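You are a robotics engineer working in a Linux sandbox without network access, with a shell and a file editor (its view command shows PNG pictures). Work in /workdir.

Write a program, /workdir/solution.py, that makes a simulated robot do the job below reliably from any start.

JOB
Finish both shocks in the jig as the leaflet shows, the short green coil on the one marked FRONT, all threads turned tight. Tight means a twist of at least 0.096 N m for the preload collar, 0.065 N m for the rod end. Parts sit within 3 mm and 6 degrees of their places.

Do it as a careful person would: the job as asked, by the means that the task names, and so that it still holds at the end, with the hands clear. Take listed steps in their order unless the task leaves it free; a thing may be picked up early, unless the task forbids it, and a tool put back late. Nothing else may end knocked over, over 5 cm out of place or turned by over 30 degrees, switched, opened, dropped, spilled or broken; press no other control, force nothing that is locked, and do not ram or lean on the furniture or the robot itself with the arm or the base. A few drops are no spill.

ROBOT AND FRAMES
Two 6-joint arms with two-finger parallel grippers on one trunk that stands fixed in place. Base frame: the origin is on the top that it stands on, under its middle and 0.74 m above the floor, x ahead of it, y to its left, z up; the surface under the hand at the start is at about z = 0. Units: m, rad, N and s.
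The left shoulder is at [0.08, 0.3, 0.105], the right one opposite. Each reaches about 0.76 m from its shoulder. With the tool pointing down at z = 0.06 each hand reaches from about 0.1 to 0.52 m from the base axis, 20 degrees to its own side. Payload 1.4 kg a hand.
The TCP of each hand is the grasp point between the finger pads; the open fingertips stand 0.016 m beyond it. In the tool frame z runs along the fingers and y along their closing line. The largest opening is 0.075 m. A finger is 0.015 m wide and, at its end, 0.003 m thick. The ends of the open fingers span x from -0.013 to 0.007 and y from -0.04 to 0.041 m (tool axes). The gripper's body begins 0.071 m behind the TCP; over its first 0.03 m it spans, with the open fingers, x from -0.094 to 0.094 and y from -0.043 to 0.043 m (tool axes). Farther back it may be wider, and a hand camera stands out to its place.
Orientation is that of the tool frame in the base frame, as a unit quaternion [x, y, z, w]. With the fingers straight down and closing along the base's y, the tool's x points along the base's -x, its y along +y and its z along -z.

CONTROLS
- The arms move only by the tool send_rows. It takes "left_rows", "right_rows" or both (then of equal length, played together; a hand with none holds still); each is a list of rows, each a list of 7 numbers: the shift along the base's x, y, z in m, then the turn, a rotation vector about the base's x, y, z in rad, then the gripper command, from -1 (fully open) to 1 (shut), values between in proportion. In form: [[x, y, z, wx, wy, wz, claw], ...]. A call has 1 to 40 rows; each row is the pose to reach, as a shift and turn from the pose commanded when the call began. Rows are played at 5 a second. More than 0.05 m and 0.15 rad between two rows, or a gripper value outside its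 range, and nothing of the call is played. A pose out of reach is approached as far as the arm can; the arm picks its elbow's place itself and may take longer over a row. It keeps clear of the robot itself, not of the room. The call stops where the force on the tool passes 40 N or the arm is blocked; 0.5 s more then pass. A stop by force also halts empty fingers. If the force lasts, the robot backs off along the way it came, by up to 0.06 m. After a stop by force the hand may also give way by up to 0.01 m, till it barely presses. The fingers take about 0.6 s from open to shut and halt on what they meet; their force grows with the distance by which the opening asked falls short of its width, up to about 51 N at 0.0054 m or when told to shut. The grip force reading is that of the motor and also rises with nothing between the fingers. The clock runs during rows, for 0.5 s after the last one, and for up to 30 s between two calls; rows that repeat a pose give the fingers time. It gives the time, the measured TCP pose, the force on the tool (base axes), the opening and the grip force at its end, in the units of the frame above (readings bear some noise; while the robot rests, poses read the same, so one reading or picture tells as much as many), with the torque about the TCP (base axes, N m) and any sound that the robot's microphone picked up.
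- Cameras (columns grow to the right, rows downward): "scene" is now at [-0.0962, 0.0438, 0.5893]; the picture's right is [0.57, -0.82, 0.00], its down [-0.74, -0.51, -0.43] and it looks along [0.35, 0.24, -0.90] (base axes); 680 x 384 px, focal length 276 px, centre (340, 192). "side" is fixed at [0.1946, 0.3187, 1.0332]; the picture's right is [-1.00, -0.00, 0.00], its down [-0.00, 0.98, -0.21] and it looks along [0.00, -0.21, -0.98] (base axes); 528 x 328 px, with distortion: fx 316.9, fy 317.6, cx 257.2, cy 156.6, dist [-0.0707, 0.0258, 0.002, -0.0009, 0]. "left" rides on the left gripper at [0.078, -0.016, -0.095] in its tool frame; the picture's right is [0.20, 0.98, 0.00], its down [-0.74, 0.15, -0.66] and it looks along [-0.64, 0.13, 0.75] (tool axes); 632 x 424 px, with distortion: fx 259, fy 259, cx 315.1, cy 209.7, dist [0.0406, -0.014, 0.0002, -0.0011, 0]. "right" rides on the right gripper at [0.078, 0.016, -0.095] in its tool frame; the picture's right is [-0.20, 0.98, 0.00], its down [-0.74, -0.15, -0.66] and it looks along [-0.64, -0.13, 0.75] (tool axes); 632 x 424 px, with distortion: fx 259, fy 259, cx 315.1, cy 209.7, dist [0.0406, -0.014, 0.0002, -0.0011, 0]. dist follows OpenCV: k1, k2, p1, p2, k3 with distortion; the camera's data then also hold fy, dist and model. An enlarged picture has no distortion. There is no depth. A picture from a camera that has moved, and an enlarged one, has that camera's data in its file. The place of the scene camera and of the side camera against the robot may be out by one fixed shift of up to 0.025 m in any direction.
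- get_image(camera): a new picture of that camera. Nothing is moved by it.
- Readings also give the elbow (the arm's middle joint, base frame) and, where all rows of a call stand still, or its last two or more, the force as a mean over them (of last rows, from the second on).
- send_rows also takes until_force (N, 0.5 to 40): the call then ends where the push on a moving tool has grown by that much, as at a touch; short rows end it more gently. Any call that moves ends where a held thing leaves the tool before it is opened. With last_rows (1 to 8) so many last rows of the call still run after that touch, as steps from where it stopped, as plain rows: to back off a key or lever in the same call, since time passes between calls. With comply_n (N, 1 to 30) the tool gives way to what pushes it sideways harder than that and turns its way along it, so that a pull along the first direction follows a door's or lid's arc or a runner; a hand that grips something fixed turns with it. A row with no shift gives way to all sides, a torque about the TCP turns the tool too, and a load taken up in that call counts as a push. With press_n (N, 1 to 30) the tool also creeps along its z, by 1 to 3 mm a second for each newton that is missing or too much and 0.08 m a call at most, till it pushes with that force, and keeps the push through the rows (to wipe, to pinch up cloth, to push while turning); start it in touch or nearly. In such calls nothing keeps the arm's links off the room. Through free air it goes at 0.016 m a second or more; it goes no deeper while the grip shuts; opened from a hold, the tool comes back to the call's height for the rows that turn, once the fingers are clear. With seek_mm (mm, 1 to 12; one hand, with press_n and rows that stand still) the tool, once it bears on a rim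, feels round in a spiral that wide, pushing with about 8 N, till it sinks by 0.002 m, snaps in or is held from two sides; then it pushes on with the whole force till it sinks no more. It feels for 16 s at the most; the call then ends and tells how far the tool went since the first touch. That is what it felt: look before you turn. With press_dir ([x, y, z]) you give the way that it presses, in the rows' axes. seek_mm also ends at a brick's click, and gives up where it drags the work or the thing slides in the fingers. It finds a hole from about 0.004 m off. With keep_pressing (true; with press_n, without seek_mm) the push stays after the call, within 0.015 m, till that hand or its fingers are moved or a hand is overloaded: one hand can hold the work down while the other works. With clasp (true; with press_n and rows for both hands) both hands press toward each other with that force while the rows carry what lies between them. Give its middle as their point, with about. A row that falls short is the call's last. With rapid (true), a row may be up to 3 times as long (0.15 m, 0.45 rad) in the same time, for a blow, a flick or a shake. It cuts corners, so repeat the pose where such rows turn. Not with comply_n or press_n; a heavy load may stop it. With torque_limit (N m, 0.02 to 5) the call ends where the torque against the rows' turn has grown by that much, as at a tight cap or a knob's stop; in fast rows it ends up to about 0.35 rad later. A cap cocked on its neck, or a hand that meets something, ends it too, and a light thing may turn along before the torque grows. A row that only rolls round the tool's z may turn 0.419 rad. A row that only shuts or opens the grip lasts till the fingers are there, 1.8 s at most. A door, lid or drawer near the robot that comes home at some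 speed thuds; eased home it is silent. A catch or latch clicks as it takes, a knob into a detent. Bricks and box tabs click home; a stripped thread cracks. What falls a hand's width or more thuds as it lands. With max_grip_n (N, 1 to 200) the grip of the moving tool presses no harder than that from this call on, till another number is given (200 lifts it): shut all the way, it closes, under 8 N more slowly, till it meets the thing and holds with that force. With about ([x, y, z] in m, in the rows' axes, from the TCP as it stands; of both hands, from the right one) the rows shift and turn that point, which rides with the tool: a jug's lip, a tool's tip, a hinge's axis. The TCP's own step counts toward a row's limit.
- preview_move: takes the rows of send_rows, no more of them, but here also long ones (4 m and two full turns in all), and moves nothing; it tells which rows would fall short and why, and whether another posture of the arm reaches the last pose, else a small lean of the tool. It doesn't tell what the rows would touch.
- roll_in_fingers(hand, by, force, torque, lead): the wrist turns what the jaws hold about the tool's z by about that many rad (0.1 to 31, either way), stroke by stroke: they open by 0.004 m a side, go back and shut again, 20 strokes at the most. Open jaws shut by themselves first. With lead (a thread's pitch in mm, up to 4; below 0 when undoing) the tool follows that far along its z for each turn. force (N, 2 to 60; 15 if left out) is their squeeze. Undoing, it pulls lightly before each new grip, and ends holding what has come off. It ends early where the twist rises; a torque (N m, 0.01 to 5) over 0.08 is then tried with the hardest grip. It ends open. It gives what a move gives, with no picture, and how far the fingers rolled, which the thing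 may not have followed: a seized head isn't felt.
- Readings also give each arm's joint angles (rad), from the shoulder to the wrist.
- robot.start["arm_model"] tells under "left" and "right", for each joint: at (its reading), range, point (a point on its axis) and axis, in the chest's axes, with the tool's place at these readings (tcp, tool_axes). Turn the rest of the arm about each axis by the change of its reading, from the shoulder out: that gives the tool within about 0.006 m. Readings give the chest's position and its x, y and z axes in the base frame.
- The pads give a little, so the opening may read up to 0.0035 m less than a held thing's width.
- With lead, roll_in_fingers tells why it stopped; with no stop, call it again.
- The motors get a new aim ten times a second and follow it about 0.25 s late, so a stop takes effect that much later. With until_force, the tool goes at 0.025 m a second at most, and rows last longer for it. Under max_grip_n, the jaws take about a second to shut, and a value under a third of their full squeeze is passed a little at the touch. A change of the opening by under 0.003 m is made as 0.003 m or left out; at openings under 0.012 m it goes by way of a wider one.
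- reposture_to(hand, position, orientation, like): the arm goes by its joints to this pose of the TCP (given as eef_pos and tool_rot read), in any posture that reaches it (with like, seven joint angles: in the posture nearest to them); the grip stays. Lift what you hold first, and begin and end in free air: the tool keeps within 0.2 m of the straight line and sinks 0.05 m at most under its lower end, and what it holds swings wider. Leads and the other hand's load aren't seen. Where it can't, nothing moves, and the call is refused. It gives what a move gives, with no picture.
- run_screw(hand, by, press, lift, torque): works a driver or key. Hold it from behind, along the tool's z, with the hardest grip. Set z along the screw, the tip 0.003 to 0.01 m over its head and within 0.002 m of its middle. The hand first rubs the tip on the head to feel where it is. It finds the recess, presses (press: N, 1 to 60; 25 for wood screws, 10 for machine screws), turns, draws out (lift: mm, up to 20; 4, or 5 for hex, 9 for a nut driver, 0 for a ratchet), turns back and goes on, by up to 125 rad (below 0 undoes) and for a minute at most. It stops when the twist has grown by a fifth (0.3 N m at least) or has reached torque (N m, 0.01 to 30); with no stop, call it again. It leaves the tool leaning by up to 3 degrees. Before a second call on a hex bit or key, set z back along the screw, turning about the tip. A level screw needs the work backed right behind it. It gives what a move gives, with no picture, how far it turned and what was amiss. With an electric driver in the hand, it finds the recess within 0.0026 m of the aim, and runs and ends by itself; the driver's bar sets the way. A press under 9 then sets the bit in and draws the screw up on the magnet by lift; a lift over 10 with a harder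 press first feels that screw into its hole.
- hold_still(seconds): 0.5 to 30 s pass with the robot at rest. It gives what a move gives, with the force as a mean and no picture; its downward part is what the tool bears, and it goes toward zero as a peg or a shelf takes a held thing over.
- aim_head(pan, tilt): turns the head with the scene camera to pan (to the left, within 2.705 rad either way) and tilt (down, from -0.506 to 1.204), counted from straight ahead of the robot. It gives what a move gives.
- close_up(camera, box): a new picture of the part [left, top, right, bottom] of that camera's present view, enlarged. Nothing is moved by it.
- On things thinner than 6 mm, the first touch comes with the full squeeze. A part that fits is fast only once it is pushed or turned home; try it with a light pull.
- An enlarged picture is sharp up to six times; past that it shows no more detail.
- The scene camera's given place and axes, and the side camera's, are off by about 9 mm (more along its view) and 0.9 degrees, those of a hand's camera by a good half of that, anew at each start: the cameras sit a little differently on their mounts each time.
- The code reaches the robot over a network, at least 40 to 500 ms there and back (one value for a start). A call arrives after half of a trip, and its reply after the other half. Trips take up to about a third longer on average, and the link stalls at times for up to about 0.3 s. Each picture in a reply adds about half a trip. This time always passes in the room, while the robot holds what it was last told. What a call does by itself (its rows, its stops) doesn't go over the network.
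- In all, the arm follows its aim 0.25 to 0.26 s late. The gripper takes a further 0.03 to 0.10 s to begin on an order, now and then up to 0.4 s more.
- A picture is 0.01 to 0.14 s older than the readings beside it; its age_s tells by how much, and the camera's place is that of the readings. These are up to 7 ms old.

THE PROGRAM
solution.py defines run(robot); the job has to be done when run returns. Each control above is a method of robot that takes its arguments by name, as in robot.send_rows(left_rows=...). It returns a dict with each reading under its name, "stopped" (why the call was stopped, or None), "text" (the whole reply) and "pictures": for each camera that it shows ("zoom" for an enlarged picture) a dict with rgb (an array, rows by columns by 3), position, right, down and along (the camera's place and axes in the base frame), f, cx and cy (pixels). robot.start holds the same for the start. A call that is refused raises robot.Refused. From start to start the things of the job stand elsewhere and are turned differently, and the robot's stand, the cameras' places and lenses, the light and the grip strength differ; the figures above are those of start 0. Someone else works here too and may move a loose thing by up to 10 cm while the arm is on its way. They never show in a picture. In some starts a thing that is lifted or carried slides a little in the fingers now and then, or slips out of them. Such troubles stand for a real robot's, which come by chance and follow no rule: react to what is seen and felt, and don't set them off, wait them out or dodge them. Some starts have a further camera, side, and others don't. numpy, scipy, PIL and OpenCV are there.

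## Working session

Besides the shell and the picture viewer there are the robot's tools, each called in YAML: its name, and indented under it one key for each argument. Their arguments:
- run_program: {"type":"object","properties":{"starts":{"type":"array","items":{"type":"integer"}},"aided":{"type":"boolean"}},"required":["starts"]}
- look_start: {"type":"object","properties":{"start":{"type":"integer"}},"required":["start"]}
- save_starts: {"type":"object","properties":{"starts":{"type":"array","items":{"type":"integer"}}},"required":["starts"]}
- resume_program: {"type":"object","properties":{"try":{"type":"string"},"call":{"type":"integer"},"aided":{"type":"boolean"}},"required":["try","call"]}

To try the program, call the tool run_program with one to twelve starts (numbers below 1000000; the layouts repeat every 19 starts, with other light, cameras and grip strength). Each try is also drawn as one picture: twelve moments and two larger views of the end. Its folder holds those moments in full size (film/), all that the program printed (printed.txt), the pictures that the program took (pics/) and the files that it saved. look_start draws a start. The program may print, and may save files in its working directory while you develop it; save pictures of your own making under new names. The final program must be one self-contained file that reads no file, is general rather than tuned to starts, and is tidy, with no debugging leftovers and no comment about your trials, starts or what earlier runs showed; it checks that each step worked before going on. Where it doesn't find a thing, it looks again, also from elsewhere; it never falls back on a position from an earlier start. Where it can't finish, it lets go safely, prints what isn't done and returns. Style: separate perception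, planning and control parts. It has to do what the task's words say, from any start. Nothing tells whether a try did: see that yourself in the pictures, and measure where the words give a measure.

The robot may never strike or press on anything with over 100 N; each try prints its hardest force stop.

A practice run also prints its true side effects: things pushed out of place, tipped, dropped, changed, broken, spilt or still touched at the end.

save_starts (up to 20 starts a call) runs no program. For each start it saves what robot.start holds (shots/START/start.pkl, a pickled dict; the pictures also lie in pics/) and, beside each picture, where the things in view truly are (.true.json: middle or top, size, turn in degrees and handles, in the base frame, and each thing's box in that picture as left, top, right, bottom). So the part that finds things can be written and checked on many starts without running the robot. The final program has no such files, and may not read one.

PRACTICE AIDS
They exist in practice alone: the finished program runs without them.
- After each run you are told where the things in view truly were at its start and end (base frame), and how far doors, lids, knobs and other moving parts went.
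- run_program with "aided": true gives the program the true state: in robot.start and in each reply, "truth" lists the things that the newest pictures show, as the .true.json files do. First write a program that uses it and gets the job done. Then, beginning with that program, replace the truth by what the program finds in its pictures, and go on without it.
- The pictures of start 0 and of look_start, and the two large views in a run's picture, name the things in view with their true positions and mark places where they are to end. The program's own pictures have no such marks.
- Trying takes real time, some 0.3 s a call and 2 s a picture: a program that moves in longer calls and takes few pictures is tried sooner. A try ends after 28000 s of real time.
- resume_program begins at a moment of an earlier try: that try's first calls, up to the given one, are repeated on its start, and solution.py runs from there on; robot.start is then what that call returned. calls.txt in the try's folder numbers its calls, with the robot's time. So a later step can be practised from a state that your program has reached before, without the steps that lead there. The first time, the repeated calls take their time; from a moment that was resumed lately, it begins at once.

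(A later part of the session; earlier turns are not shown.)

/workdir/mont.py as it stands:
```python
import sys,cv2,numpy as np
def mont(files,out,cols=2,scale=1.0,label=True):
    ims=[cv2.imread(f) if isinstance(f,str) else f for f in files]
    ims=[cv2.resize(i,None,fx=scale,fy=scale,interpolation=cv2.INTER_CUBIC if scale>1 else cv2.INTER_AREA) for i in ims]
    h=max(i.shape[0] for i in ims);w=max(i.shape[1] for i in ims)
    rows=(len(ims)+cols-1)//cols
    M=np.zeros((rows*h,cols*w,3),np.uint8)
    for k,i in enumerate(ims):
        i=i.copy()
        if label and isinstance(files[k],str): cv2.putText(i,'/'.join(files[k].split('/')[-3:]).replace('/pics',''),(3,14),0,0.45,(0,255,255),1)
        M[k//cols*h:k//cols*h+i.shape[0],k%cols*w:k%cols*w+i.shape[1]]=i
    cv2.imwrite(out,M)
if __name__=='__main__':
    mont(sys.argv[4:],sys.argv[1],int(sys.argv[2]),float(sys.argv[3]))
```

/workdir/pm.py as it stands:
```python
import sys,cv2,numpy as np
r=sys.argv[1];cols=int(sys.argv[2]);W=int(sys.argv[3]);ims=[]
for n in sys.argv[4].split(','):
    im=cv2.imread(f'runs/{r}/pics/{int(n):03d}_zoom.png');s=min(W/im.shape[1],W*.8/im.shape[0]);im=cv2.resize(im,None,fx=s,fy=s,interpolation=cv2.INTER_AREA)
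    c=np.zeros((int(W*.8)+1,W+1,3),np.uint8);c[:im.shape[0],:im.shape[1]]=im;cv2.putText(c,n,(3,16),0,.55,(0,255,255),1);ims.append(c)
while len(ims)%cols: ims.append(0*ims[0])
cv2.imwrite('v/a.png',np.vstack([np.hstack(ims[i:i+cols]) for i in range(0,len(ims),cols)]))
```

View /workdir/runs/051_start314159/film.png

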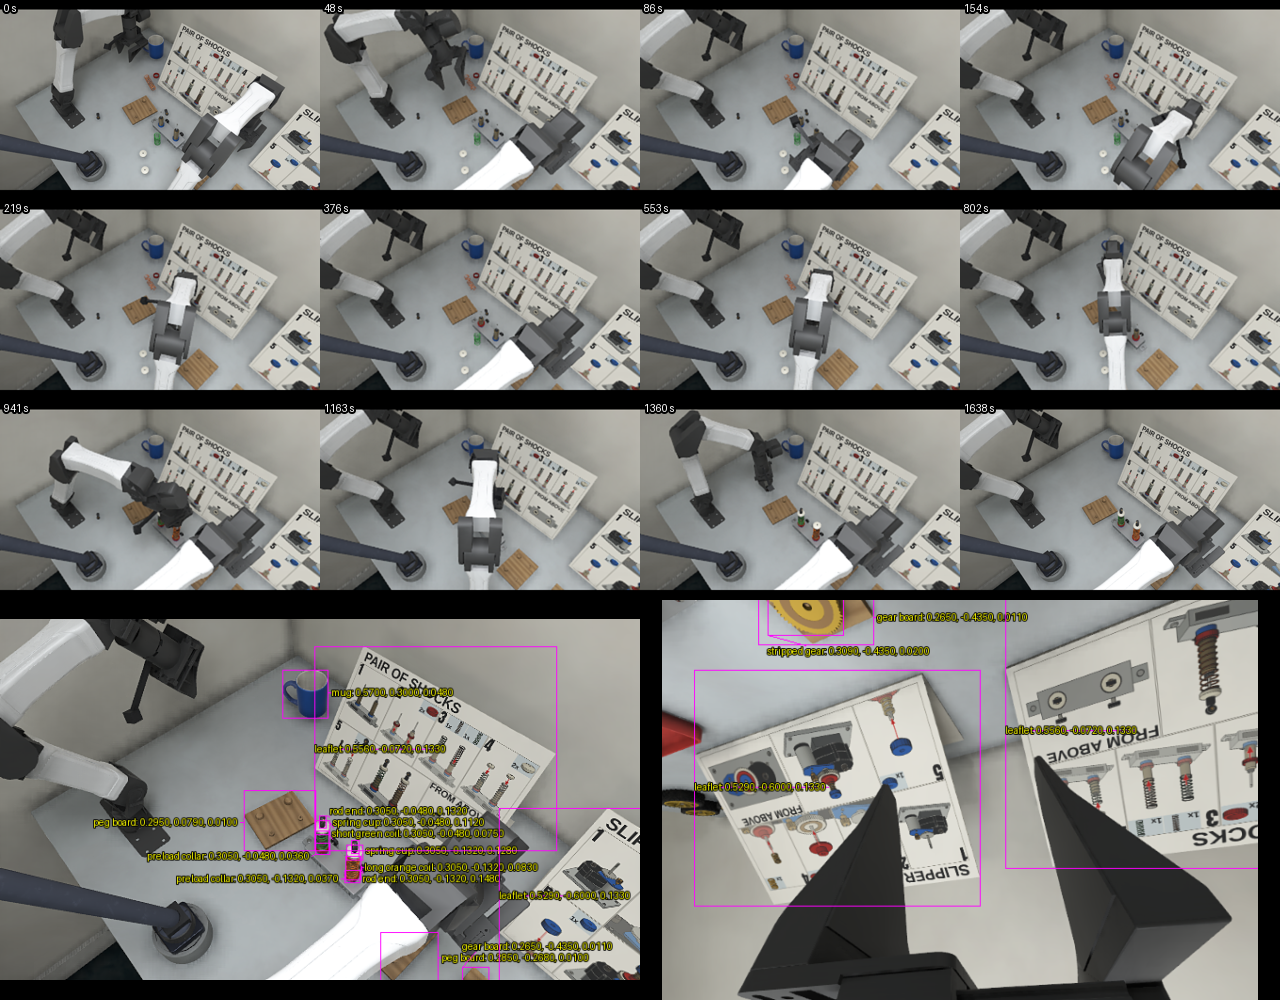

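```bash
cd /workdir && cat t59.py && cat src/i_job.py
```

```text
import sys,json,glob,cv2,numpy as np
from mont import mont
ims=[]
for r in sys.argv[1:]:
    F=sorted(glob.glob(f'runs/{r}/pics/*_zoom.json'),key=lambda f:int(f.split('/')[-1].split('_')[0]));D=[json.load(open(f)) for f in F]
    N=[int(f.split('/')[-1].split('_')[0]) for f in F]
    for i in range(1,len(F)):
        if D[i]['f']<275 and abs(D[i]['f']-D[0]['f'])<.05 and D[i-1]['f']>500 and N[i]>90 and N[i]-N[i-1]>1 and N[i-1]-N[i-2]>1 and N[i-1]-N[i-2]<9 and D[i-1]['f']<1450 and (N[i]-N[i-1]>2 or D[i]['along'][2]<-.8):
            im=cv2.resize(cv2.imread(F[i-1].replace('json','png')),(210,141),interpolation=cv2.INTER_AREA);cv2.putText(im,f'{r[9:]}:{N[i-1]}>{N[i]}',(3,14),0,.45,(0,255,255),1);ims.append(im)
print(len(ims));mont(ims,'v/a.png',6,1.)

# =============================================================================
# Control: moving about and looking
# =============================================================================

SWEEP = [  # outward azimuth, the three pitch joints and the opening of the fingers
    (0.35, -0.3, 1.5, 1.68, MAX_GAP), (-0.25, -0.3, 1.5, 1.68, 0.074), (-0.85, -0.3, 1.5, 1.68, MAX_GAP),
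    (-1.4, -0.3, 1.5, 1.68, MAX_GAP), (-1.0, -0.2, 1.1, 1.68, MAX_GAP), (-0.55, -0.2, 1.1, 1.68, MAX_GAP),
    (-0.1, -0.2, 1.1, 1.68, 0.06), (0.35, -0.2, 1.1, 1.68, 0.045)]
SEATED = {COLLAR: 1.5 * MM, GREEN_COIL: 5 * MM, ORANGE_COIL: 5 * MM, CUP: 4 * MM, ROD_END: 1.8 * MM}
FINGERS_IN_VIEW = MM * np.array([(x, y, z) for x, z in ((7, 25), (0, -35)) for y in (-50, 50)])


class Workplace:
    """Both arms in the scene: moves them round what is known, and keeps that up to date."""

    def __init__(self, robot):
        self.robot = robot
        self.arms = [Arm(robot, side) for side in ("left", "right")]
        self.calibration = Calibration([arm.model for arm in self.arms])
        self.scene = Scene(self.calibration)
        self.planner = Planner(self.scene, self.arms)
        self.snapshots = []

    def drive(self, arm, joints):
        if np.abs(joints - arm.joints).max() > 0.03:
            space = self.planner.space(arm, max(arm.gap, arm.opening), arm.held, other_parked=False)
            arm.travel(space.route(arm.joints, joints, self.planner.random))

    def park(self, arm):
        self.drive(arm, self.planner.parked(arm))

    def go(self, arm, pose):
        try:
            joints = arm.solve(pose)
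            self.park(self.planner.other(arm))
            self.drive(arm, joints)
        except Setback:
            self.planner.mishaps.append(pose)
            raise

    def visit(self, target, arms, earlier, ignore=None):
        """Bring the camera of one of the arms to a view of the target; gives that arm, or None."""
        views = {arm: self.planner.vantage(arm, target, earlier, ignore) for arm in arms}
        arm = max(arms, key=lambda each: views[each][0])
        score, joints = views[arm]
        with contextlib.suppress(Setback):
            if score > -np.inf:
                self.park(self.planner.other(arm))
                arm.opening = MAX_GAP
                self.drive(arm, joints)
                return arm
        return None

    def snapshot(self, arm):
        """A wide view, and the bodies of the robot that it may show."""
        other, view = self.planner.other(arm), arm.look()
        robot = limbs(other.kinematics, other.joints) + limbs(arm.kinematics, arm.joints)[:3]
        self.snapshots.append((arm, arm.motors, view, robot))
        return view, robot

    def known_in(self, view, robot, border):
        """The pixels of a snapshot that show the robot or a thing whose shape is known."""
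        return covered(view, [each.points() for each in self.scene.bodies() + robot], border)

    def survey(self):
        """Look over the table: find the jig, learn the arms' errors, and map the parts and what is in the way."""
        scene = self.scene
        for arm in self.arms:
            arm.travel([self.planner.parked(arm)])
        if not any(self.sweep(offset) for offset in (0, -0.3, -0.15)):
            raise Setback("the jig was not found")
        for arm in self.arms:
            for visits in range(9):
                earlier = [motors for model, motors, *_ in self.calibration.sightings if model is arm.model]
                if (visits < 4 or len(earlier) < 8) and self.visit(transform(scene.jig, 0.05 * Z), [arm], earlier):
                    self.add_sighting(*self.sight_jig(arm, scene.jig))
        views = [view.moved(arm.model.camera(motors) @ inverse(view.pose)) for arm, motors, view, _ in self.snapshots]
        scene.furniture = [Obstacle(pose @ make_pose(-0.02 * Z), (*half, 0.02), doubt=3 * MM)
                           for pose, half in find_sheets(views, scene.jig)]
        self.search(scene.jig[:3, 3], 0.3, 22)
        masks = [self.known_in(view, robot, 3) for *_, view, robot in self.snapshots]
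        scene.clutter = [Clutter(*layer) for layer in find_clutter([view for *_, view, _ in self.snapshots], masks)]
        scene.floor, scene.limits[0] = -1, 0.62

    def sweep(self, offset):
        """Swing each arm over the table, well above it, and take pictures; tells whether the jig was found."""
        sightings = []
        for arm in self.arms:
            finger_views, outward = [], np.sign(arm.kinematics.base[1])
            for azimuth, *pitches, opening in SWEEP:
                arm.opening = opening
                self.drive(arm, np.r_[outward * (azimuth + offset), pitches, 0, 0])
                fit = find_jig(self.snapshot(arm)[0])
                if fit.support > 0.5:
                    sightings.append(self.sight_jig(arm, fit.pose))
                if opening < MAX_GAP:
                    finger_views.append((arm.look(transform(arm.pose, FINGERS_IN_VIEW)), arm.gap))
            self.calibration.add_fingers(arm.model, fit_fingers(finger_views, arm.model.nominal_mount))
            self.park(arm)
        for sighting in sorted(sightings, key=lambda each: -each[-1].support * each[-1].count):
            self.add_sighting(*sighting)
        return self.scene.jig is not None

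    @staticmethod
    def sight_jig(arm, pose):
        view = arm.look(transform(pose, cube(0.07 * Z, np.array([0.04, 0.09, 0.085]))))
        return arm.model, arm.motors, view.pose, find_jig(view)

    def add_sighting(self, model, motors, camera, fit):
        off = np.zeros(6) if self.scene.jig is None else difference(fit.pose, self.scene.jig)
        if fit.support > 0.6 and fit.count > 80 and norm(off[:3]) < 0.08 and norm(off[3:]) < 0.4:
            self.calibration.add_jig(model, motors, camera, fit)

    def search(self, centre, spread, looks):
        """Look for the missing parts from one place after another, first within about spread of the centre."""
        scene, coverage = self.scene, Coverage(centre, spread, self.scene.screens())
        earlier, hints = [], []
        for attempt in range(2 * looks):
            if not scene.missing() or len(earlier) == looks:
                break
            hints = [hint for hint in hints if hint.kind in scene.missing() and hint.kind is not CUP]
            target = hints.pop().centre if hints and attempt % 2 else coverage.next_target()
            arm = self.visit(target, self.arms, earlier)
            if arm:
                earlier.append(arm.joints)
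                view, robot = self.snapshot(arm)
                coverage.mark(view, self.known_in(view, robot, 10))
                for kind in scene.missing():
                    hints += self.examine(arm, view, kind, scene.screens() + robot)

    def examine(self, arm, view, kind, screens):
        """Look closely at what may be parts of this kind, and note those that are; gives the doubtful ones."""
        scene, doubtful = self.scene, []
        for guess, *_ in guess_parts(view, kind, screens):
            if kind in scene.missing() and scene.is_new(kind, guess) and norm(guess[:3, 3] - view.eye) < SIGHT:
                close_up = arm.look(surroundings(kind, guess, (25 if kind is ROD_END else 18) * MM))
                fits = list(recognise(close_up, kind, screens, placed(JIG, scene.jig)))
                doubtful += [] if fits else [Part(kind, guess)]
                for fit in fits:
                    if scene.is_new(kind, fit.pose):
                        scene.add(kind, fit.pose)
        return doubtful

    def take_bearing(self, arm):
        """Look at the jig to learn where the hand truly is; tells whether it was made out."""
        jig = self.scene.jig
        view = arm.look(transform(jig, cube(0.075 * Z, np.array([0.025, 0.07, 0.075]))))
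        shape = JIG + self.scene.mounted_shape(COLLAR)
        covers = placed(self.scene.mounted_shape(*COILS, CUP, ROD_END), jig)
        covers += placed(arm.held.kind.shape, arm.pose @ arm.held.pose) if arm.held else []
        fit = best_fit(fit_shape([view], shape, jig, belief(3 * MM, 0.015), covers, reaches)
                       for reaches in ((10, 6, 3, 3), (28, 18, 10, 6, 3, 3)))
        if fit.support < 0.4 or fit.count < 40:
            return False
        self.calibration.add_jig(arm.model, arm.motors, view.pose, fit)
        return True

    def inspect(self, arm, kind, starts, doubt, on_table=False):
        """The pose of a part that should have about one of these poses; None if it is not made out."""
        view = arm.look(surroundings(kind, starts[0], (16 if on_table else 12) * MM))
        others = placed(JIG + self.scene.mounted_shape(*{COLLAR, CUP} - {kind}), self.scene.jig)
        fit = fit_part(view, kind, starts, doubt, 0.15, others)
        if on_table and kind is CUP and fit.support < 0.7:
            fit = best_fit([fit, fit_part(view, kind, across_the_view(view, starts[0]), doubt, 0.15, others)])
        if on_table:
            fit = either_way_up(view, kind, fit, others)
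        if on_table and fit.support < 0.7:
            found = recognise(view, kind, self.scene.screens(), others)
            fit = best_fit([fit, *(each for each in found if self.scene.is_new(kind, each.pose))])
        if kind in COILS and fit.pose[:3, 2] @ starts[0][:3, 2] < 0:
            fit.pose = end_for_end(kind, fit.pose)
        return fit.pose if fit.support > (0.45 if kind is COLLAR else 0.55) and fit.count > 30 else None

    def check_hold(self, arm):
        """See how the part sits in the fingers now; tells whether it was made out."""
        if arm.gap < 5 * MM:
            raise Setback("the fingers are empty")
        kind, pose = arm.held.kind, arm.pose @ arm.held.pose
        tilted = [moved(pose, turn=angle * arm.pose[:3, 1], about=transform(arm.pose, 10 * MM * Z))
                  for angle in (-0.6, -0.3, 0.3, 0.6)]
        for starts, doubt in ([pose], 2 * MM), ([*nearby(pose), *tilted], 5 * MM):
            seen = self.inspect(arm, kind, starts, doubt)
            if seen is not None:
                arm.held.pose = inverse(arm.pose) @ seen
                return True
        return False

    def measure(self, kind, shock):
        """How far above its seat a mounted part is, as seen from up to five places; None if it isn't seen."""
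        seat, earlier = self.scene.on_axis(shock, shock.seats[kind]), []
        starts = seat @ spun(np.arange(6 if kind is ROD_END else 1) * np.pi / 6)
        heights = []
        for _ in range(5):
            arm = self.visit(transform(self.scene.jig @ shock.frame, 0.06 * Z), self.arms, earlier, shock)
            if arm:
                earlier.append(arm.joints)
                self.take_bearing(arm)
                seen = self.inspect(arm, kind, starts, np.array([0.7, 0.7, 4]) * MM)
                heights += [] if seen is None else [seen[2, 3] - seat[2, 3]]
                if heights and abs(heights[-1]) < SEATED[kind]:
                    break
        return min(heights, key=abs, default=None)


def surroundings(kind, pose, margin):
    """Points that lie about that margin outside a part."""
    return np.vstack(np.vstack(hulls(placed(kind.shape, pose)))[:, None] + margin * np.r_[np.eye(3), -np.eye(3)])


def nearby(pose):
    return [pose] + [moved(pose, side * 6 * MM * way) for way in (X, Y, Z) for side in (-1, 1)]


def across_the_view(view, pose):
    """Copies of a pose on a grid that lies square to the camera's line of sight."""
    steps = itertools.product(np.linspace(-12, 12, 7) * MM, repeat=2)
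    return [moved(pose, view.pose[:3, :2] @ step) for step in steps]


# =============================================================================
# Control: threading a part on and screwing it down
# =============================================================================


class Threading:
    """Lowers the held part onto a shock, and feels for the way on."""

    def __init__(self, place, arm, shock, heading):
        self.place, self.arm, self.shock, self.heading = place, arm, shock, heading
        self.part = arm.held
        self.mouth = shock.tip if self.part.kind in (CUP, ROD_END) else shock.body_top + 2 * MM

    def tool(self, height, aside=0 * X, twist=0.0):
        goal = moved(self.place.scene.on_axis(self.shock, height), aside, (self.heading + twist) * Z)
        return goal @ inverse(square_hold(self.part.pose))

    @property
    def level(self):
        return (self.arm.pose @ self.part.pose)[2, 3]

    def wriggle(self, top, bottom, radius, rows, aside=0 * X):
        """Go down in a spiral that widens to the radius and closes again."""
        radii = radius * np.minimum(np.linspace(0.3, 1.3, rows), np.linspace(4, 0, rows)).clip(0, 1)
        self.arm.follow([self.tool(height, aside + size * AROUND[3 * i % len(AROUND)])
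                         for i, (height, size) in enumerate(zip(np.linspace(top, bottom, rows), radii))])

    def aim(self):
        self.place.take_bearing(self.arm)
        if not self.place.check_hold(self.arm):
            self.give_up("can't be made out in the fingers")

    def give_up(self, reason):
        self.arm.pick.direct = False
        raise Setback(f"the {self.part.kind.name} {reason}")

    @property
    def has_sunk(self):
        return self.level < self.mouth - 4 * MM

    def takes_thread(self, aside):
        """Give the part a small twist, and tell whether it then holds against a light pull."""
        self.arm.follow([self.tool(self.mouth - 8 * MM, aside, -twist) for twist in np.linspace(0, FIRST_TWIST, 7)])
        level = self.level
        self.arm.follow([self.tool(level + pull * MM, aside, -FIRST_TWIST) for pull in (8, 19, 19)])
        holds = self.level < level + 4.5 * MM
        self.heading -= holds * FIRST_TWIST
        return holds

    def find_the_way_on(self):
        for aside in (0 * X, *3.5 * MM * AROUND[[8, 0, 4, 12]]):
            self.arm.settle(self.tool(self.mouth + 7 * MM), 2 * MM, 2)
            self.aim()
            self.arm.settle(self.tool(self.mouth + 5 * MM, aside))
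            self.arm.line(self.tool(self.mouth - 7 * MM, aside), step=2 * MM)
            for radius in (3 * MM, 5.5 * MM):
                if not self.has_sunk:
                    self.wriggle(self.mouth - 7 * MM, self.mouth - 10 * MM, radius, 24, aside)
            if self.takes_thread(aside) if self.part.kind is ROD_END else self.has_sunk:
                return
            self.arm.rise(self.mouth + 7 * MM - self.level)
        self.give_up("does not go on")

    def run(self):
        arm, kind, above = self.arm, self.part.kind, self.shock.tip + 14 * MM
        self.place.go(arm, self.tool(above))
        self.aim()
        arm.line(self.tool(above - 4 * MM))
        try:
            self.find_the_way_on()
            self.wriggle(self.level, release_height(kind, self.shock), 0.7 * MM, 12)
            self.place.scene.mounted[self.shock].append(kind)
            arm.release()
        finally:
            arm.rise(above - self.level)


class Screwing:
    """Screws a mounted part down stroke by stroke, until it bears well more than the twist that is asked.

    A collar has to bear it from the start of a stroke, so that a hand that meets something is not mistaken for it.
    """

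    TIGHT = 0.2

    def __init__(self, place, kind, shock, plan):
        self.place, self.kind, self.shock, self.plan, self.arm = place, kind, shock, plan, plan.arm
        self.opening = 2 * kind.radius + 10 * MM
        self.force, self.least_gap, self.turns = (45, 24 * MM, 4) if kind is COLLAR else (35, 5 * MM, 6)

    def poses(self, headings):
        return self.place.planner.turning_poses(self.shock, self.plan.height, self.plan.pitch, headings)

    def way_in(self):
        return self.place.planner.way_in(self.shock, self.plan.height, self.plan.pitch, [self.plan.entry])[0]

    @property
    def heading(self):
        middle = self.plan.headings.mean()
        return middle + difference(self.arm.pose, self.poses([middle])[0])[5]

    def turn(self, heading, step=0.135, **options):
        self.arm.follow(self.poses(np.linspace(self.heading, heading, 2 + int(abs(heading - self.heading) / step))[1:]),
                        **options)

    def bears_twist(self):
        """Turn on slowly by a little, and tell whether the part stands against that."""
        for angle in (5 * DEG, 8 * DEG):
            with contextlib.suppress(Setback):
                self.turn(self.heading - angle, 1.5 * DEG)
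            if not self.TIGHT / 2 < self.arm.moment[2] <= self.TIGHT:
                break
        return self.arm.moment[2] > self.TIGHT and self.arm.gap > self.least_gap

    def stroke(self):
        """Grip the part and turn it by one stroke; tells whether it came tight."""
        arm = self.arm
        arm.grip(0, self.force)
        if arm.gap < self.least_gap:
            raise Setback(f"the {self.kind.name} is not on its thread")
        with contextlib.suppress(Setback):
            self.turn(self.plan.headings[-1], torque_limit=0.25)
            if arm.moment[2] < self.TIGHT:
                return False
        return self.bears_twist()

    def run(self):
        arm, plan = self.arm, self.plan
        arm.opening = self.opening
        self.place.go(arm, self.way_in()[0])
        self.place.take_bearing(arm)
        arm.settle(self.way_in()[0], 2 * MM, 2)
        arm.line(*self.way_in()[1:])
        try:
            for stroke in range(int(2 * np.pi * (self.turns + 2) / plan.sweep) + 1):
                self.turn(plan.headings[0])
                if stroke % 5 == 0:
                    self.place.take_bearing(arm)
                    arm.settle(self.poses(plan.headings[:1])[0], 1.2 * MM, 2)
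                if self.stroke() and (self.kind is ROD_END or plan.headings[0] - self.heading < 40 * DEG):
                    return
                arm.grip(self.opening)
            raise Setback(f"the {self.kind.name} does not come tight")
        finally:
            arm.grip(self.opening)
            self.turn(plan.entry)
            arm.line(*self.way_in()[::-1])


# =============================================================================
# Control: the steps of the job
# =============================================================================

GRIP_FORCES = {COLLAR: 30, GREEN_COIL: 20, ORANGE_COIL: 20, CUP: 35, ROD_END: 45}
STEPS = [(list(shock.seats)[step], shock) for step in range(4) for shock in SHOCKS]


class Job(Workplace):
    def __init__(self, robot):
        super().__init__(robot)
        self.done = []
        self.lost_at = None

    def approach(self, pick):
        """Bring the fingers round the part, guided by the camera; gives its pose, or None if it needs a new plan."""
        arm, kind, tool, way, seen = pick.arm, pick.part.kind, pick.tool, pick.way, pick.pose
        centre = pick.part.centre
        arm.opening = pick.opening
        self.go(arm, moved(tool, pick.lift * way))
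        self.scene.parts.remove(pick.part)
        self.lost_at = centre
        by_the_jig = pick.is_cramped and norm(centre - self.scene.jig[:3, 3]) < 0.11 and self.take_bearing(arm)
        leeway = 1 * MM if by_the_jig and not pick.part.seen_closely else 12 * MM
        for lift in (pick.lift, pick.lift - 8 * MM, 12 * MM):
            arm.settle(moved(tool, lift * way), 2 * MM, 2)
            seen = self.inspect(arm, kind, nearby(seen)[:5 if lift == pick.lift else 1], 5 * MM, on_table=True)
            if seen is None:
                raise Setback(f"the {kind.name} is not where it was")
            shift, turn = Part(kind, seen).centre - centre, swing(pick.pose[:3, 2], seen[:3, 2])
            if norm(shift * (1, 1, 0.5)) > leeway or norm(turn) > 0.2:
                self.scene.add(kind, seen, seen_closely=True)
                arm.line(moved(tool, pick.lift * way))
                return None
            tool = moved(pick.tool, shift, turn, centre)
            way = rotation(turn) @ pick.way if kind in COILS else way
        arm.settle(tool)
        if arm.pose[2, 3] > tool[2, 3] + 4.5 * MM:
            raise HeldUp
        return seen

    def take(self, pick):
        """Take a loose part as planned and lift it, unless it turns out to lie otherwise than was thought."""
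        arm, kind = pick.arm, pick.part.kind
        try:
            seen = self.approach(pick)
        except OutOfReach:
            self.planner.barred.append(pick.tool)
            raise
        if seen is not None:
            tool = arm.pose
            arm.held, arm.pick, self.lost_at = Part(kind, inverse(tool) @ seen), pick, None
            arm.grip(0, GRIP_FORCES[kind])
            arm.line(moved(tool, HOVER * pick.way), step=7 * MM)
            self.check_hold(arm)

    def set_down(self, arm, shock):
        """Put the held part on a free place of the table, where it can be taken again for the shock."""
        tool, kind = self.planner.relay(arm, shock), arm.held.kind
        self.go(arm, moved(tool, HOVER * Z))
        self.check_hold(arm)
        tool = moved(tool, -lowest_point(kind, tool @ arm.held.pose) * Z)
        arm.settle(moved(tool, 6 * MM * Z), 2 * MM, 2)
        arm.line(moved(tool, -2 * MM * Z), step=3 * MM)
        part = Part(kind, arm.pose @ arm.held.pose)
        self.scene.add(kind, moved(resting_pose(kind, part.pose, 1), part.centre * (1, 1, 0)))
        arm.release()
        arm.rise(lift_over(part, tool))

    def set_upright(self, arm):
        """Stand the held ring on its rim, and tip it towards its lower face; tells whether there was room."""
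        tool = self.planner.righting(arm)
        if tool is None:
            return False
        self.go(arm, moved(tool, HOVER * Z))
        arm.settle(moved(tool, 6 * MM * Z), 2 * MM, 2)
        arm.line(moved(tool, -2 * MM * Z), step=3 * MM)
        axis = (tool @ arm.held.pose)[:3, 2]
        arm.held, arm.opening, self.lost_at = None, arm.gap + 12 * MM, tool[:3, 3]
        arm.line(moved(tool, -25 * MM * (axis[2] < 0.3) * axis * (1, 1, 0)), step=13 * MM)
        arm.rise(HOVER)
        return True

    def fetch(self, kind, shock):
        """Take the part of this kind that suits the shock best, or else a part that is in the way."""
        def best_pick(slack=0.0):
            picks = [self.planner.pick(part, shock, slack) for part in self.scene.loose(kind)]
            return max(filter(None, picks), key=lambda each: each.score, default=None)

        pick = best_pick() or self.planner.blocker(shock, best_pick) or best_pick(3 * MM) or best_pick(7 * MM)
        if pick is None:
            self.lost_at = self.scene.loose(kind)[0].centre
            self.scene.parts = [part for part in self.scene.parts if part.kind is not kind]
            self.planner.barred.clear()
            raise Setback(f"there is no way to take the {kind.name}")
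        self.take(pick)

    def tighten(self, kind, shock):
        """Screw the part tight, or take away a loose part that is in the way; tells whether it is tight."""
        def roomy():
            return getattr(self.planner.strokes(kind, shock), "sweep", 0) > 55 * DEG

        pick = None if roomy() else self.planner.blocker(shock, roomy)
        plan = self.planner.strokes(kind, shock)
        if pick:
            self.take(pick)
        elif plan:
            Screwing(self, kind, shock, plan).run()
        else:
            raise Failure(f"there is no room to turn the {kind.name}")
        return pick is None

    def advance(self, kind, shock):
        """Do whatever comes next for this step; tells whether the part should now be in its place."""
        scene, wanted = self.scene, kind not in self.scene.mounted[shock]
        arm = next((each for each in self.arms if each.held), None)
        if arm:
            usable = wanted and arm.held.kind is kind and arm.pick.direct
            score, heading = self.planner.mounting(arm, kind, arm.held.pose, shock) if usable else (-1, None)
            if score > 0:
                Threading(self, arm, shock, heading).run()
            elif not (arm.pick.part.is_overturned and self.set_upright(arm)):
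                self.set_down(arm, shock)
        elif self.lost_at is not None:
            centre, self.lost_at = self.lost_at, None
            self.search(centre, 0.12, 8)
        elif wanted and not scene.loose(kind):
            self.search(scene.jig[:3, 3], 0.4, 30)
            if not scene.loose(kind):
                raise Failure(f"no {kind.name} was found")
        elif wanted:
            self.fetch(kind, shock)
        else:
            return kind not in (COLLAR, ROD_END) or self.tighten(kind, shock)
        return False

    def confirm(self, kind, shock, felt=False):
        """Tells whether the part is in its place; one that is neither seen nor felt on the shock counts as lost."""
        height = self.measure(kind, shock)
        if height is not None:
            return abs(height) < SEATED[kind]
        if not felt:
            self.scene.mounted[shock].remove(kind)
            self.lost_at = self.scene.on_axis(shock, 0)[:3, 3]
        return felt

    def recover(self):
        """After a setback: note where it came, let go of what is gone or won't come along, and lift the hands."""
        for arm in self.arms:
            self.planner.mishaps.append(arm.pose)
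            if arm.held and not arm.is_caught:
                arm.grip(0)
            if arm.held and (arm.is_caught or arm.gap < 5 * MM):
                self.lost_at = (arm.pose @ arm.held.pose)[:3, 3]
                arm.release()
            room = self.planner.space(arm, arm.gap, arm.held).clearance(arm.joints[None])[0]
            if room < 15 * MM or arm.pose[2, 3] < 0.1:
                arm.rise(30 * MM)

    def take_stock(self, kind, shock):
        """After a setback: see whether the part is on the shock, where it may also have slipped from the fingers."""
        mounted, axis = self.scene.mounted[shock], self.scene.on_axis(shock, 0)[:3, 3]
        if kind not in mounted and self.lost_at is not None and norm((self.lost_at - axis)[:2]) < 25 * MM:
            mounted.append(kind)
        if kind in mounted:
            self.confirm(kind, shock)

    def complete(self, kind, shock):
        troubled, setbacks = False, []
        for _ in range(40):
            try:
                if troubled:
                    self.recover()
                    self.take_stock(kind, shock)
                    troubled = False
                if self.advance(kind, shock) and self.confirm(kind, shock, felt=kind is ROD_END):
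                    return
            except Setback as setback:
                setbacks.append(str(setback))
                if setbacks.count(str(setback)) > 7:
                    raise
                print(f"{shock.name} {kind.name}: {setback}; trying again")
                troubled = True
        raise Failure(f"the {kind.name} could not be fitted")

    def assemble(self):
        self.survey()
        for step in STEPS:
            self.complete(*step)
            self.done.append(step)

    def withdraw(self):
        """Set down whatever is still held, and take the hands clear."""
        for arm in sorted(self.arms, key=lambda each: each.held is None) * 2:
            try:
                if arm.held:
                    self.set_down(arm, FRONT)
                self.park(arm)
            except Setback:
                with contextlib.suppress(Setback):
                    self.recover()


def run(robot):
    job = Job(robot)
    try:
        job.assemble()
    except Exception as trouble:  # whatever ends the job, the hands still have to let go
        print(f"Stopped: {trouble}.")
    job.withdraw()
    left = [f"{shock.name} {kind.name}" for kind, shock in STEPS if (kind, shock) not in job.done]
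    print(f"Not done: {', '.join(left)}." if left else "Both shocks are finished.")
```

```bash
cd /workdir && python3 - <<'E'
import glob,json
for r in ('051_start314159','050_start583'):
    F=sorted(glob.glob(f'runs/{r}/pics/*_zoom.json'),key=lambda f:int(f.split('/')[-1].split('_')[0]))
    calls={int(l.split()[0]):float(l.split()[1]) for l in open(f'runs/{r}/calls.txt')}
    print(r,len(F))
    lo,hi=(860,1060) if '314' in r else (1400,2100)
    print(' '.join(f"{int(f.split('/')[-1].split('_')[0])}@{calls.get(int(f.split('/')[-1].split('_')[0]),0):.0f}" for f in F if lo<calls.get(int(f.split('/')[-1].split('_')[0]),0)<hi))
E
```

```text
051_start314159 179
390@866 398@882 399@882 403@887 405@888 408@895 412@903 414@907 415@907 416@910 420@918 421@918 430@937 431@937 437@946 439@950 441@961 447@969 449@974 450@979 451@984 454@990 455@990 465@1014 466@1014 470@1024 472@1028 475@1038 479@1049 481@1053 482@1054 486@1060
050_start583 232
659@1401 660@1407 670@1441 671@1443 679@1474 680@1481 694@1531 699@1539 723@1583 746@1626 760@1650 761@1652 764@1658 765@1662 768@1667 769@1670 772@1673 773@1676 776@1681 777@1681 779@1686 783@1689 792@1712 793@1713 796@1716 797@1719 801@1731 805@1740 808@1743 813@1758 814@1763 816@1766 817@1767 825@1782 829@1796 831@1800 833@1805 838@1815 840@1818 841@1820 844@1829 845@1835 857@1880 858@1882 869@1922 870@1923 882@1969 883@1975 898@2010
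```

```bash
cd /workdir && python3 pm.py 051_start314159 6 210 398,399,403,405,408,412,414,415,416,420,421,430,431,437,439,441,447,449,450,451,454,455,465,466 && cp v/a.png v/b.png && python3 pm.py 050_start583 6 210 760,761,764,765,768,769,772,773,776,777,779,783,792,793,796,797,801,805,808,813,814,816,817,825
```

```text
(no output)
```

View /workdir/v/b.png

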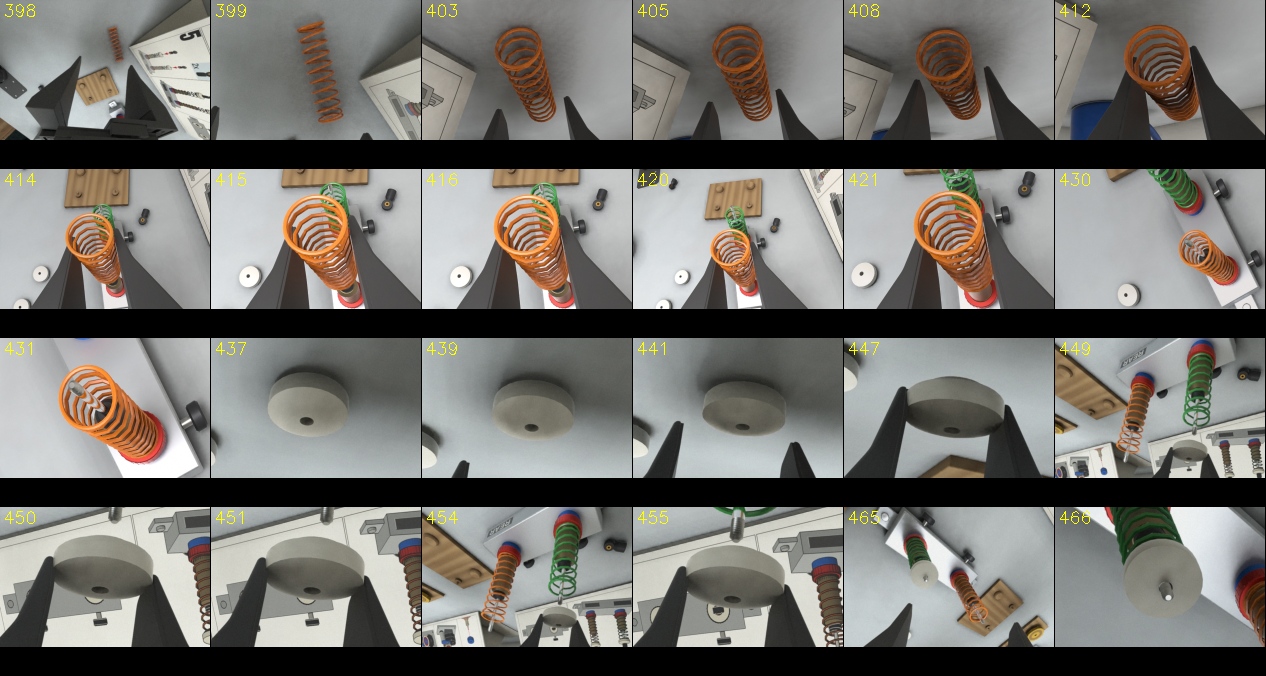

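View /workdir/v/a.png

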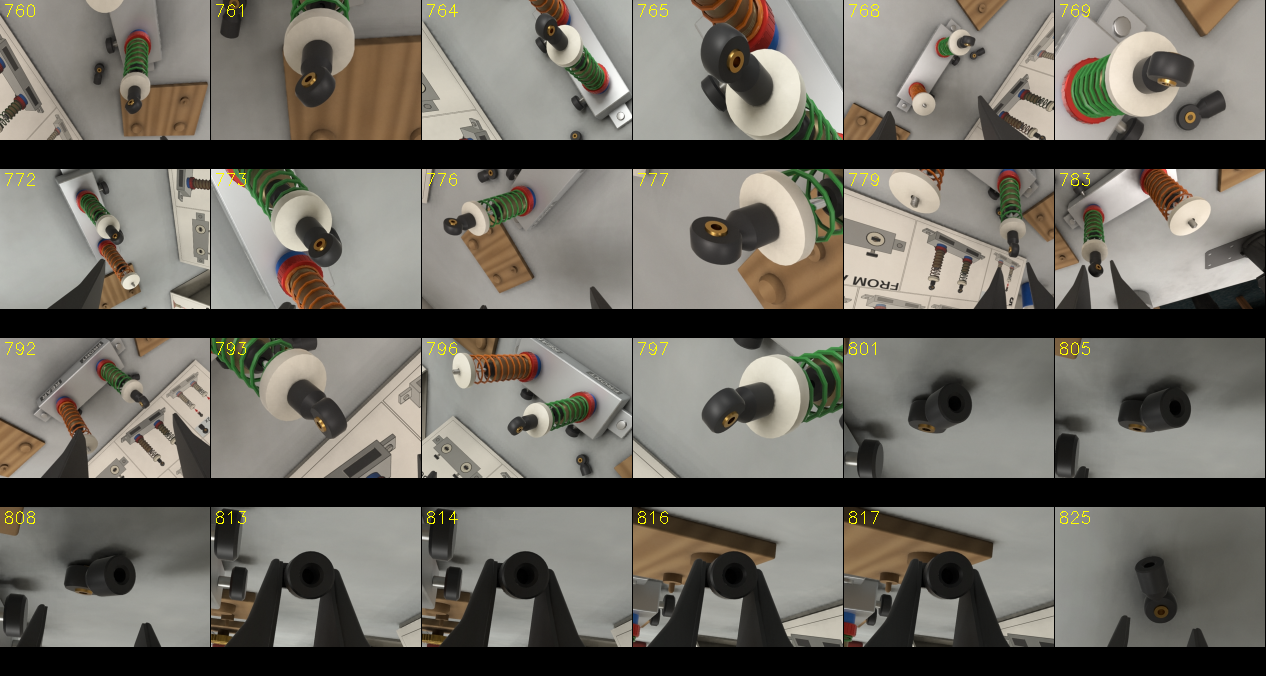

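```bash
cd /workdir && python3 t59.py 051_start576 051_start61234 051_start271828; cmp solution.py runs/051_start575/solution.py && echo "identical to the program that ran"; grep -n -i -E "truth|debug|open\(|imwrite|pickle|savez|TODO|start [0-9]|trial|earlier run" solution.py; grep -n -E "^(import|from) " solution.py; grep -n "print(" solution.py; awk 'length>120' solution.py | wc -l; sed -n 1,20p solution.py
```

```text
3
identical to the program that ran
2:import contextlib
3:import functools
4:import itertools
6:import cv2
7:import numpy as np
8:from scipy.linalg import block_diag
9:from scipy.spatial import ConvexHull
10:from scipy.spatial.transform import Rotation
2340:                print(f"{shock.name} {kind.name}: {setback}; trying again")
2367:        print(f"Stopped: {trouble}.")
2370:    print(f"Not done: {', '.join(left)}." if left else "Both shocks are finished.")
0
"""Assemble two model-car shocks in a jig: collars, coils, spring cups, rod ends."""
import contextlib
import functools
import itertools

import cv2
import numpy as np
from scipy.linalg import block_diag
from scipy.spatial import ConvexHull
from scipy.spatial.transform import Rotation

MM = 0.001
DEG = np.pi / 180
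X, Y, Z = np.eye(3)

# =============================================================================
# Geometry: a pose is a 4 x 4 matrix
# =============================================================================
```

View /workdir/v/a.png

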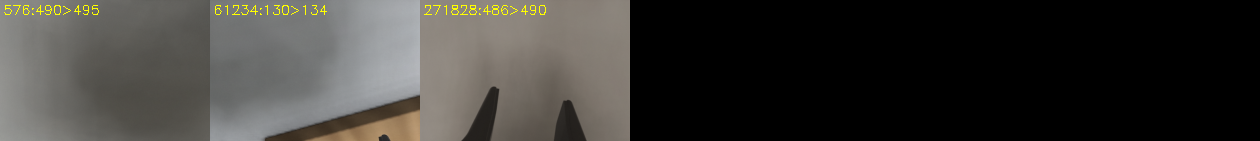

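View /workdir/runs/051_start577/film.png

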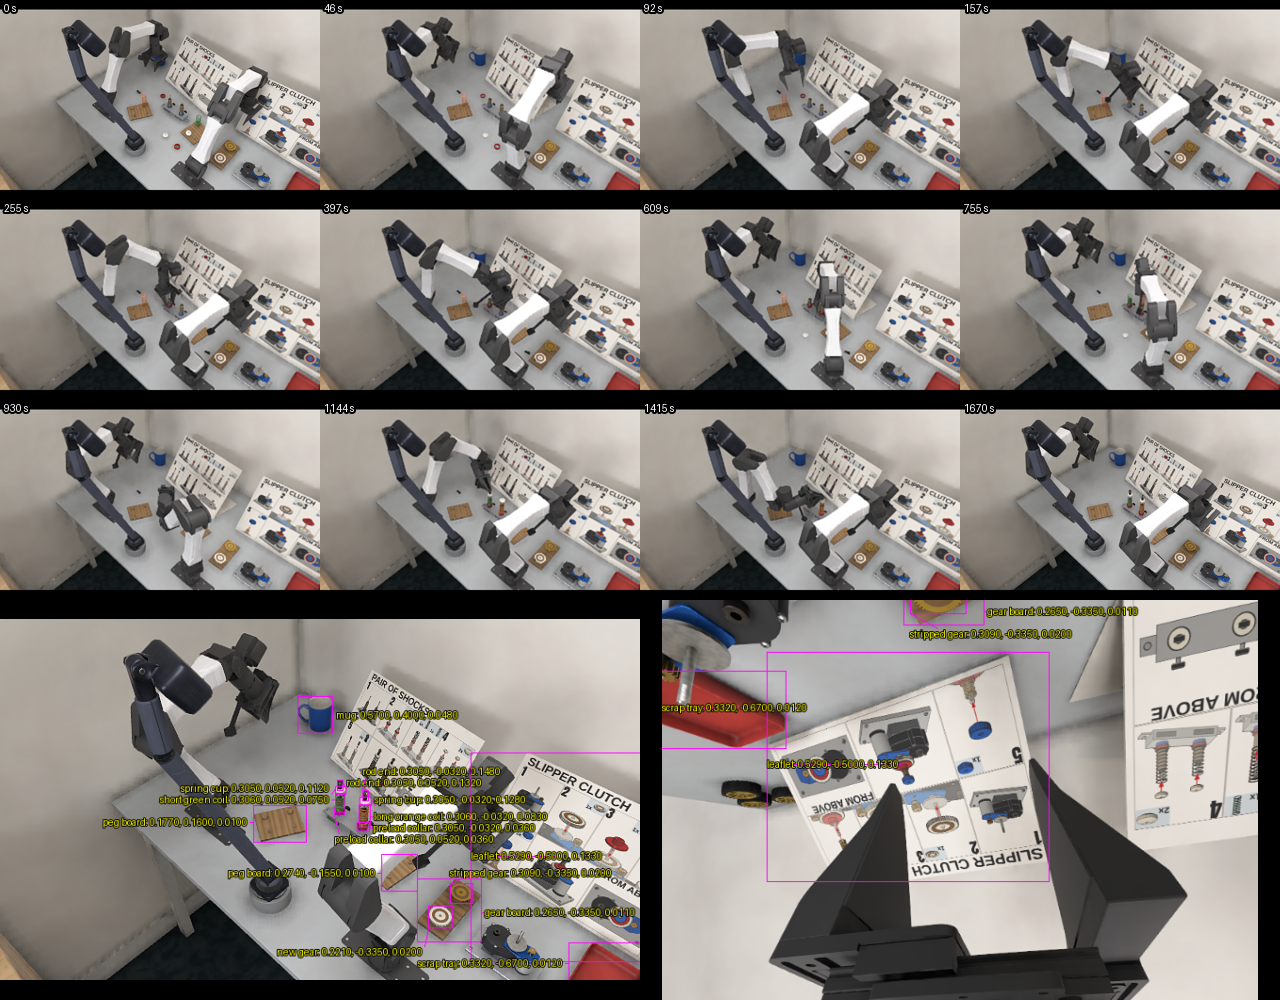

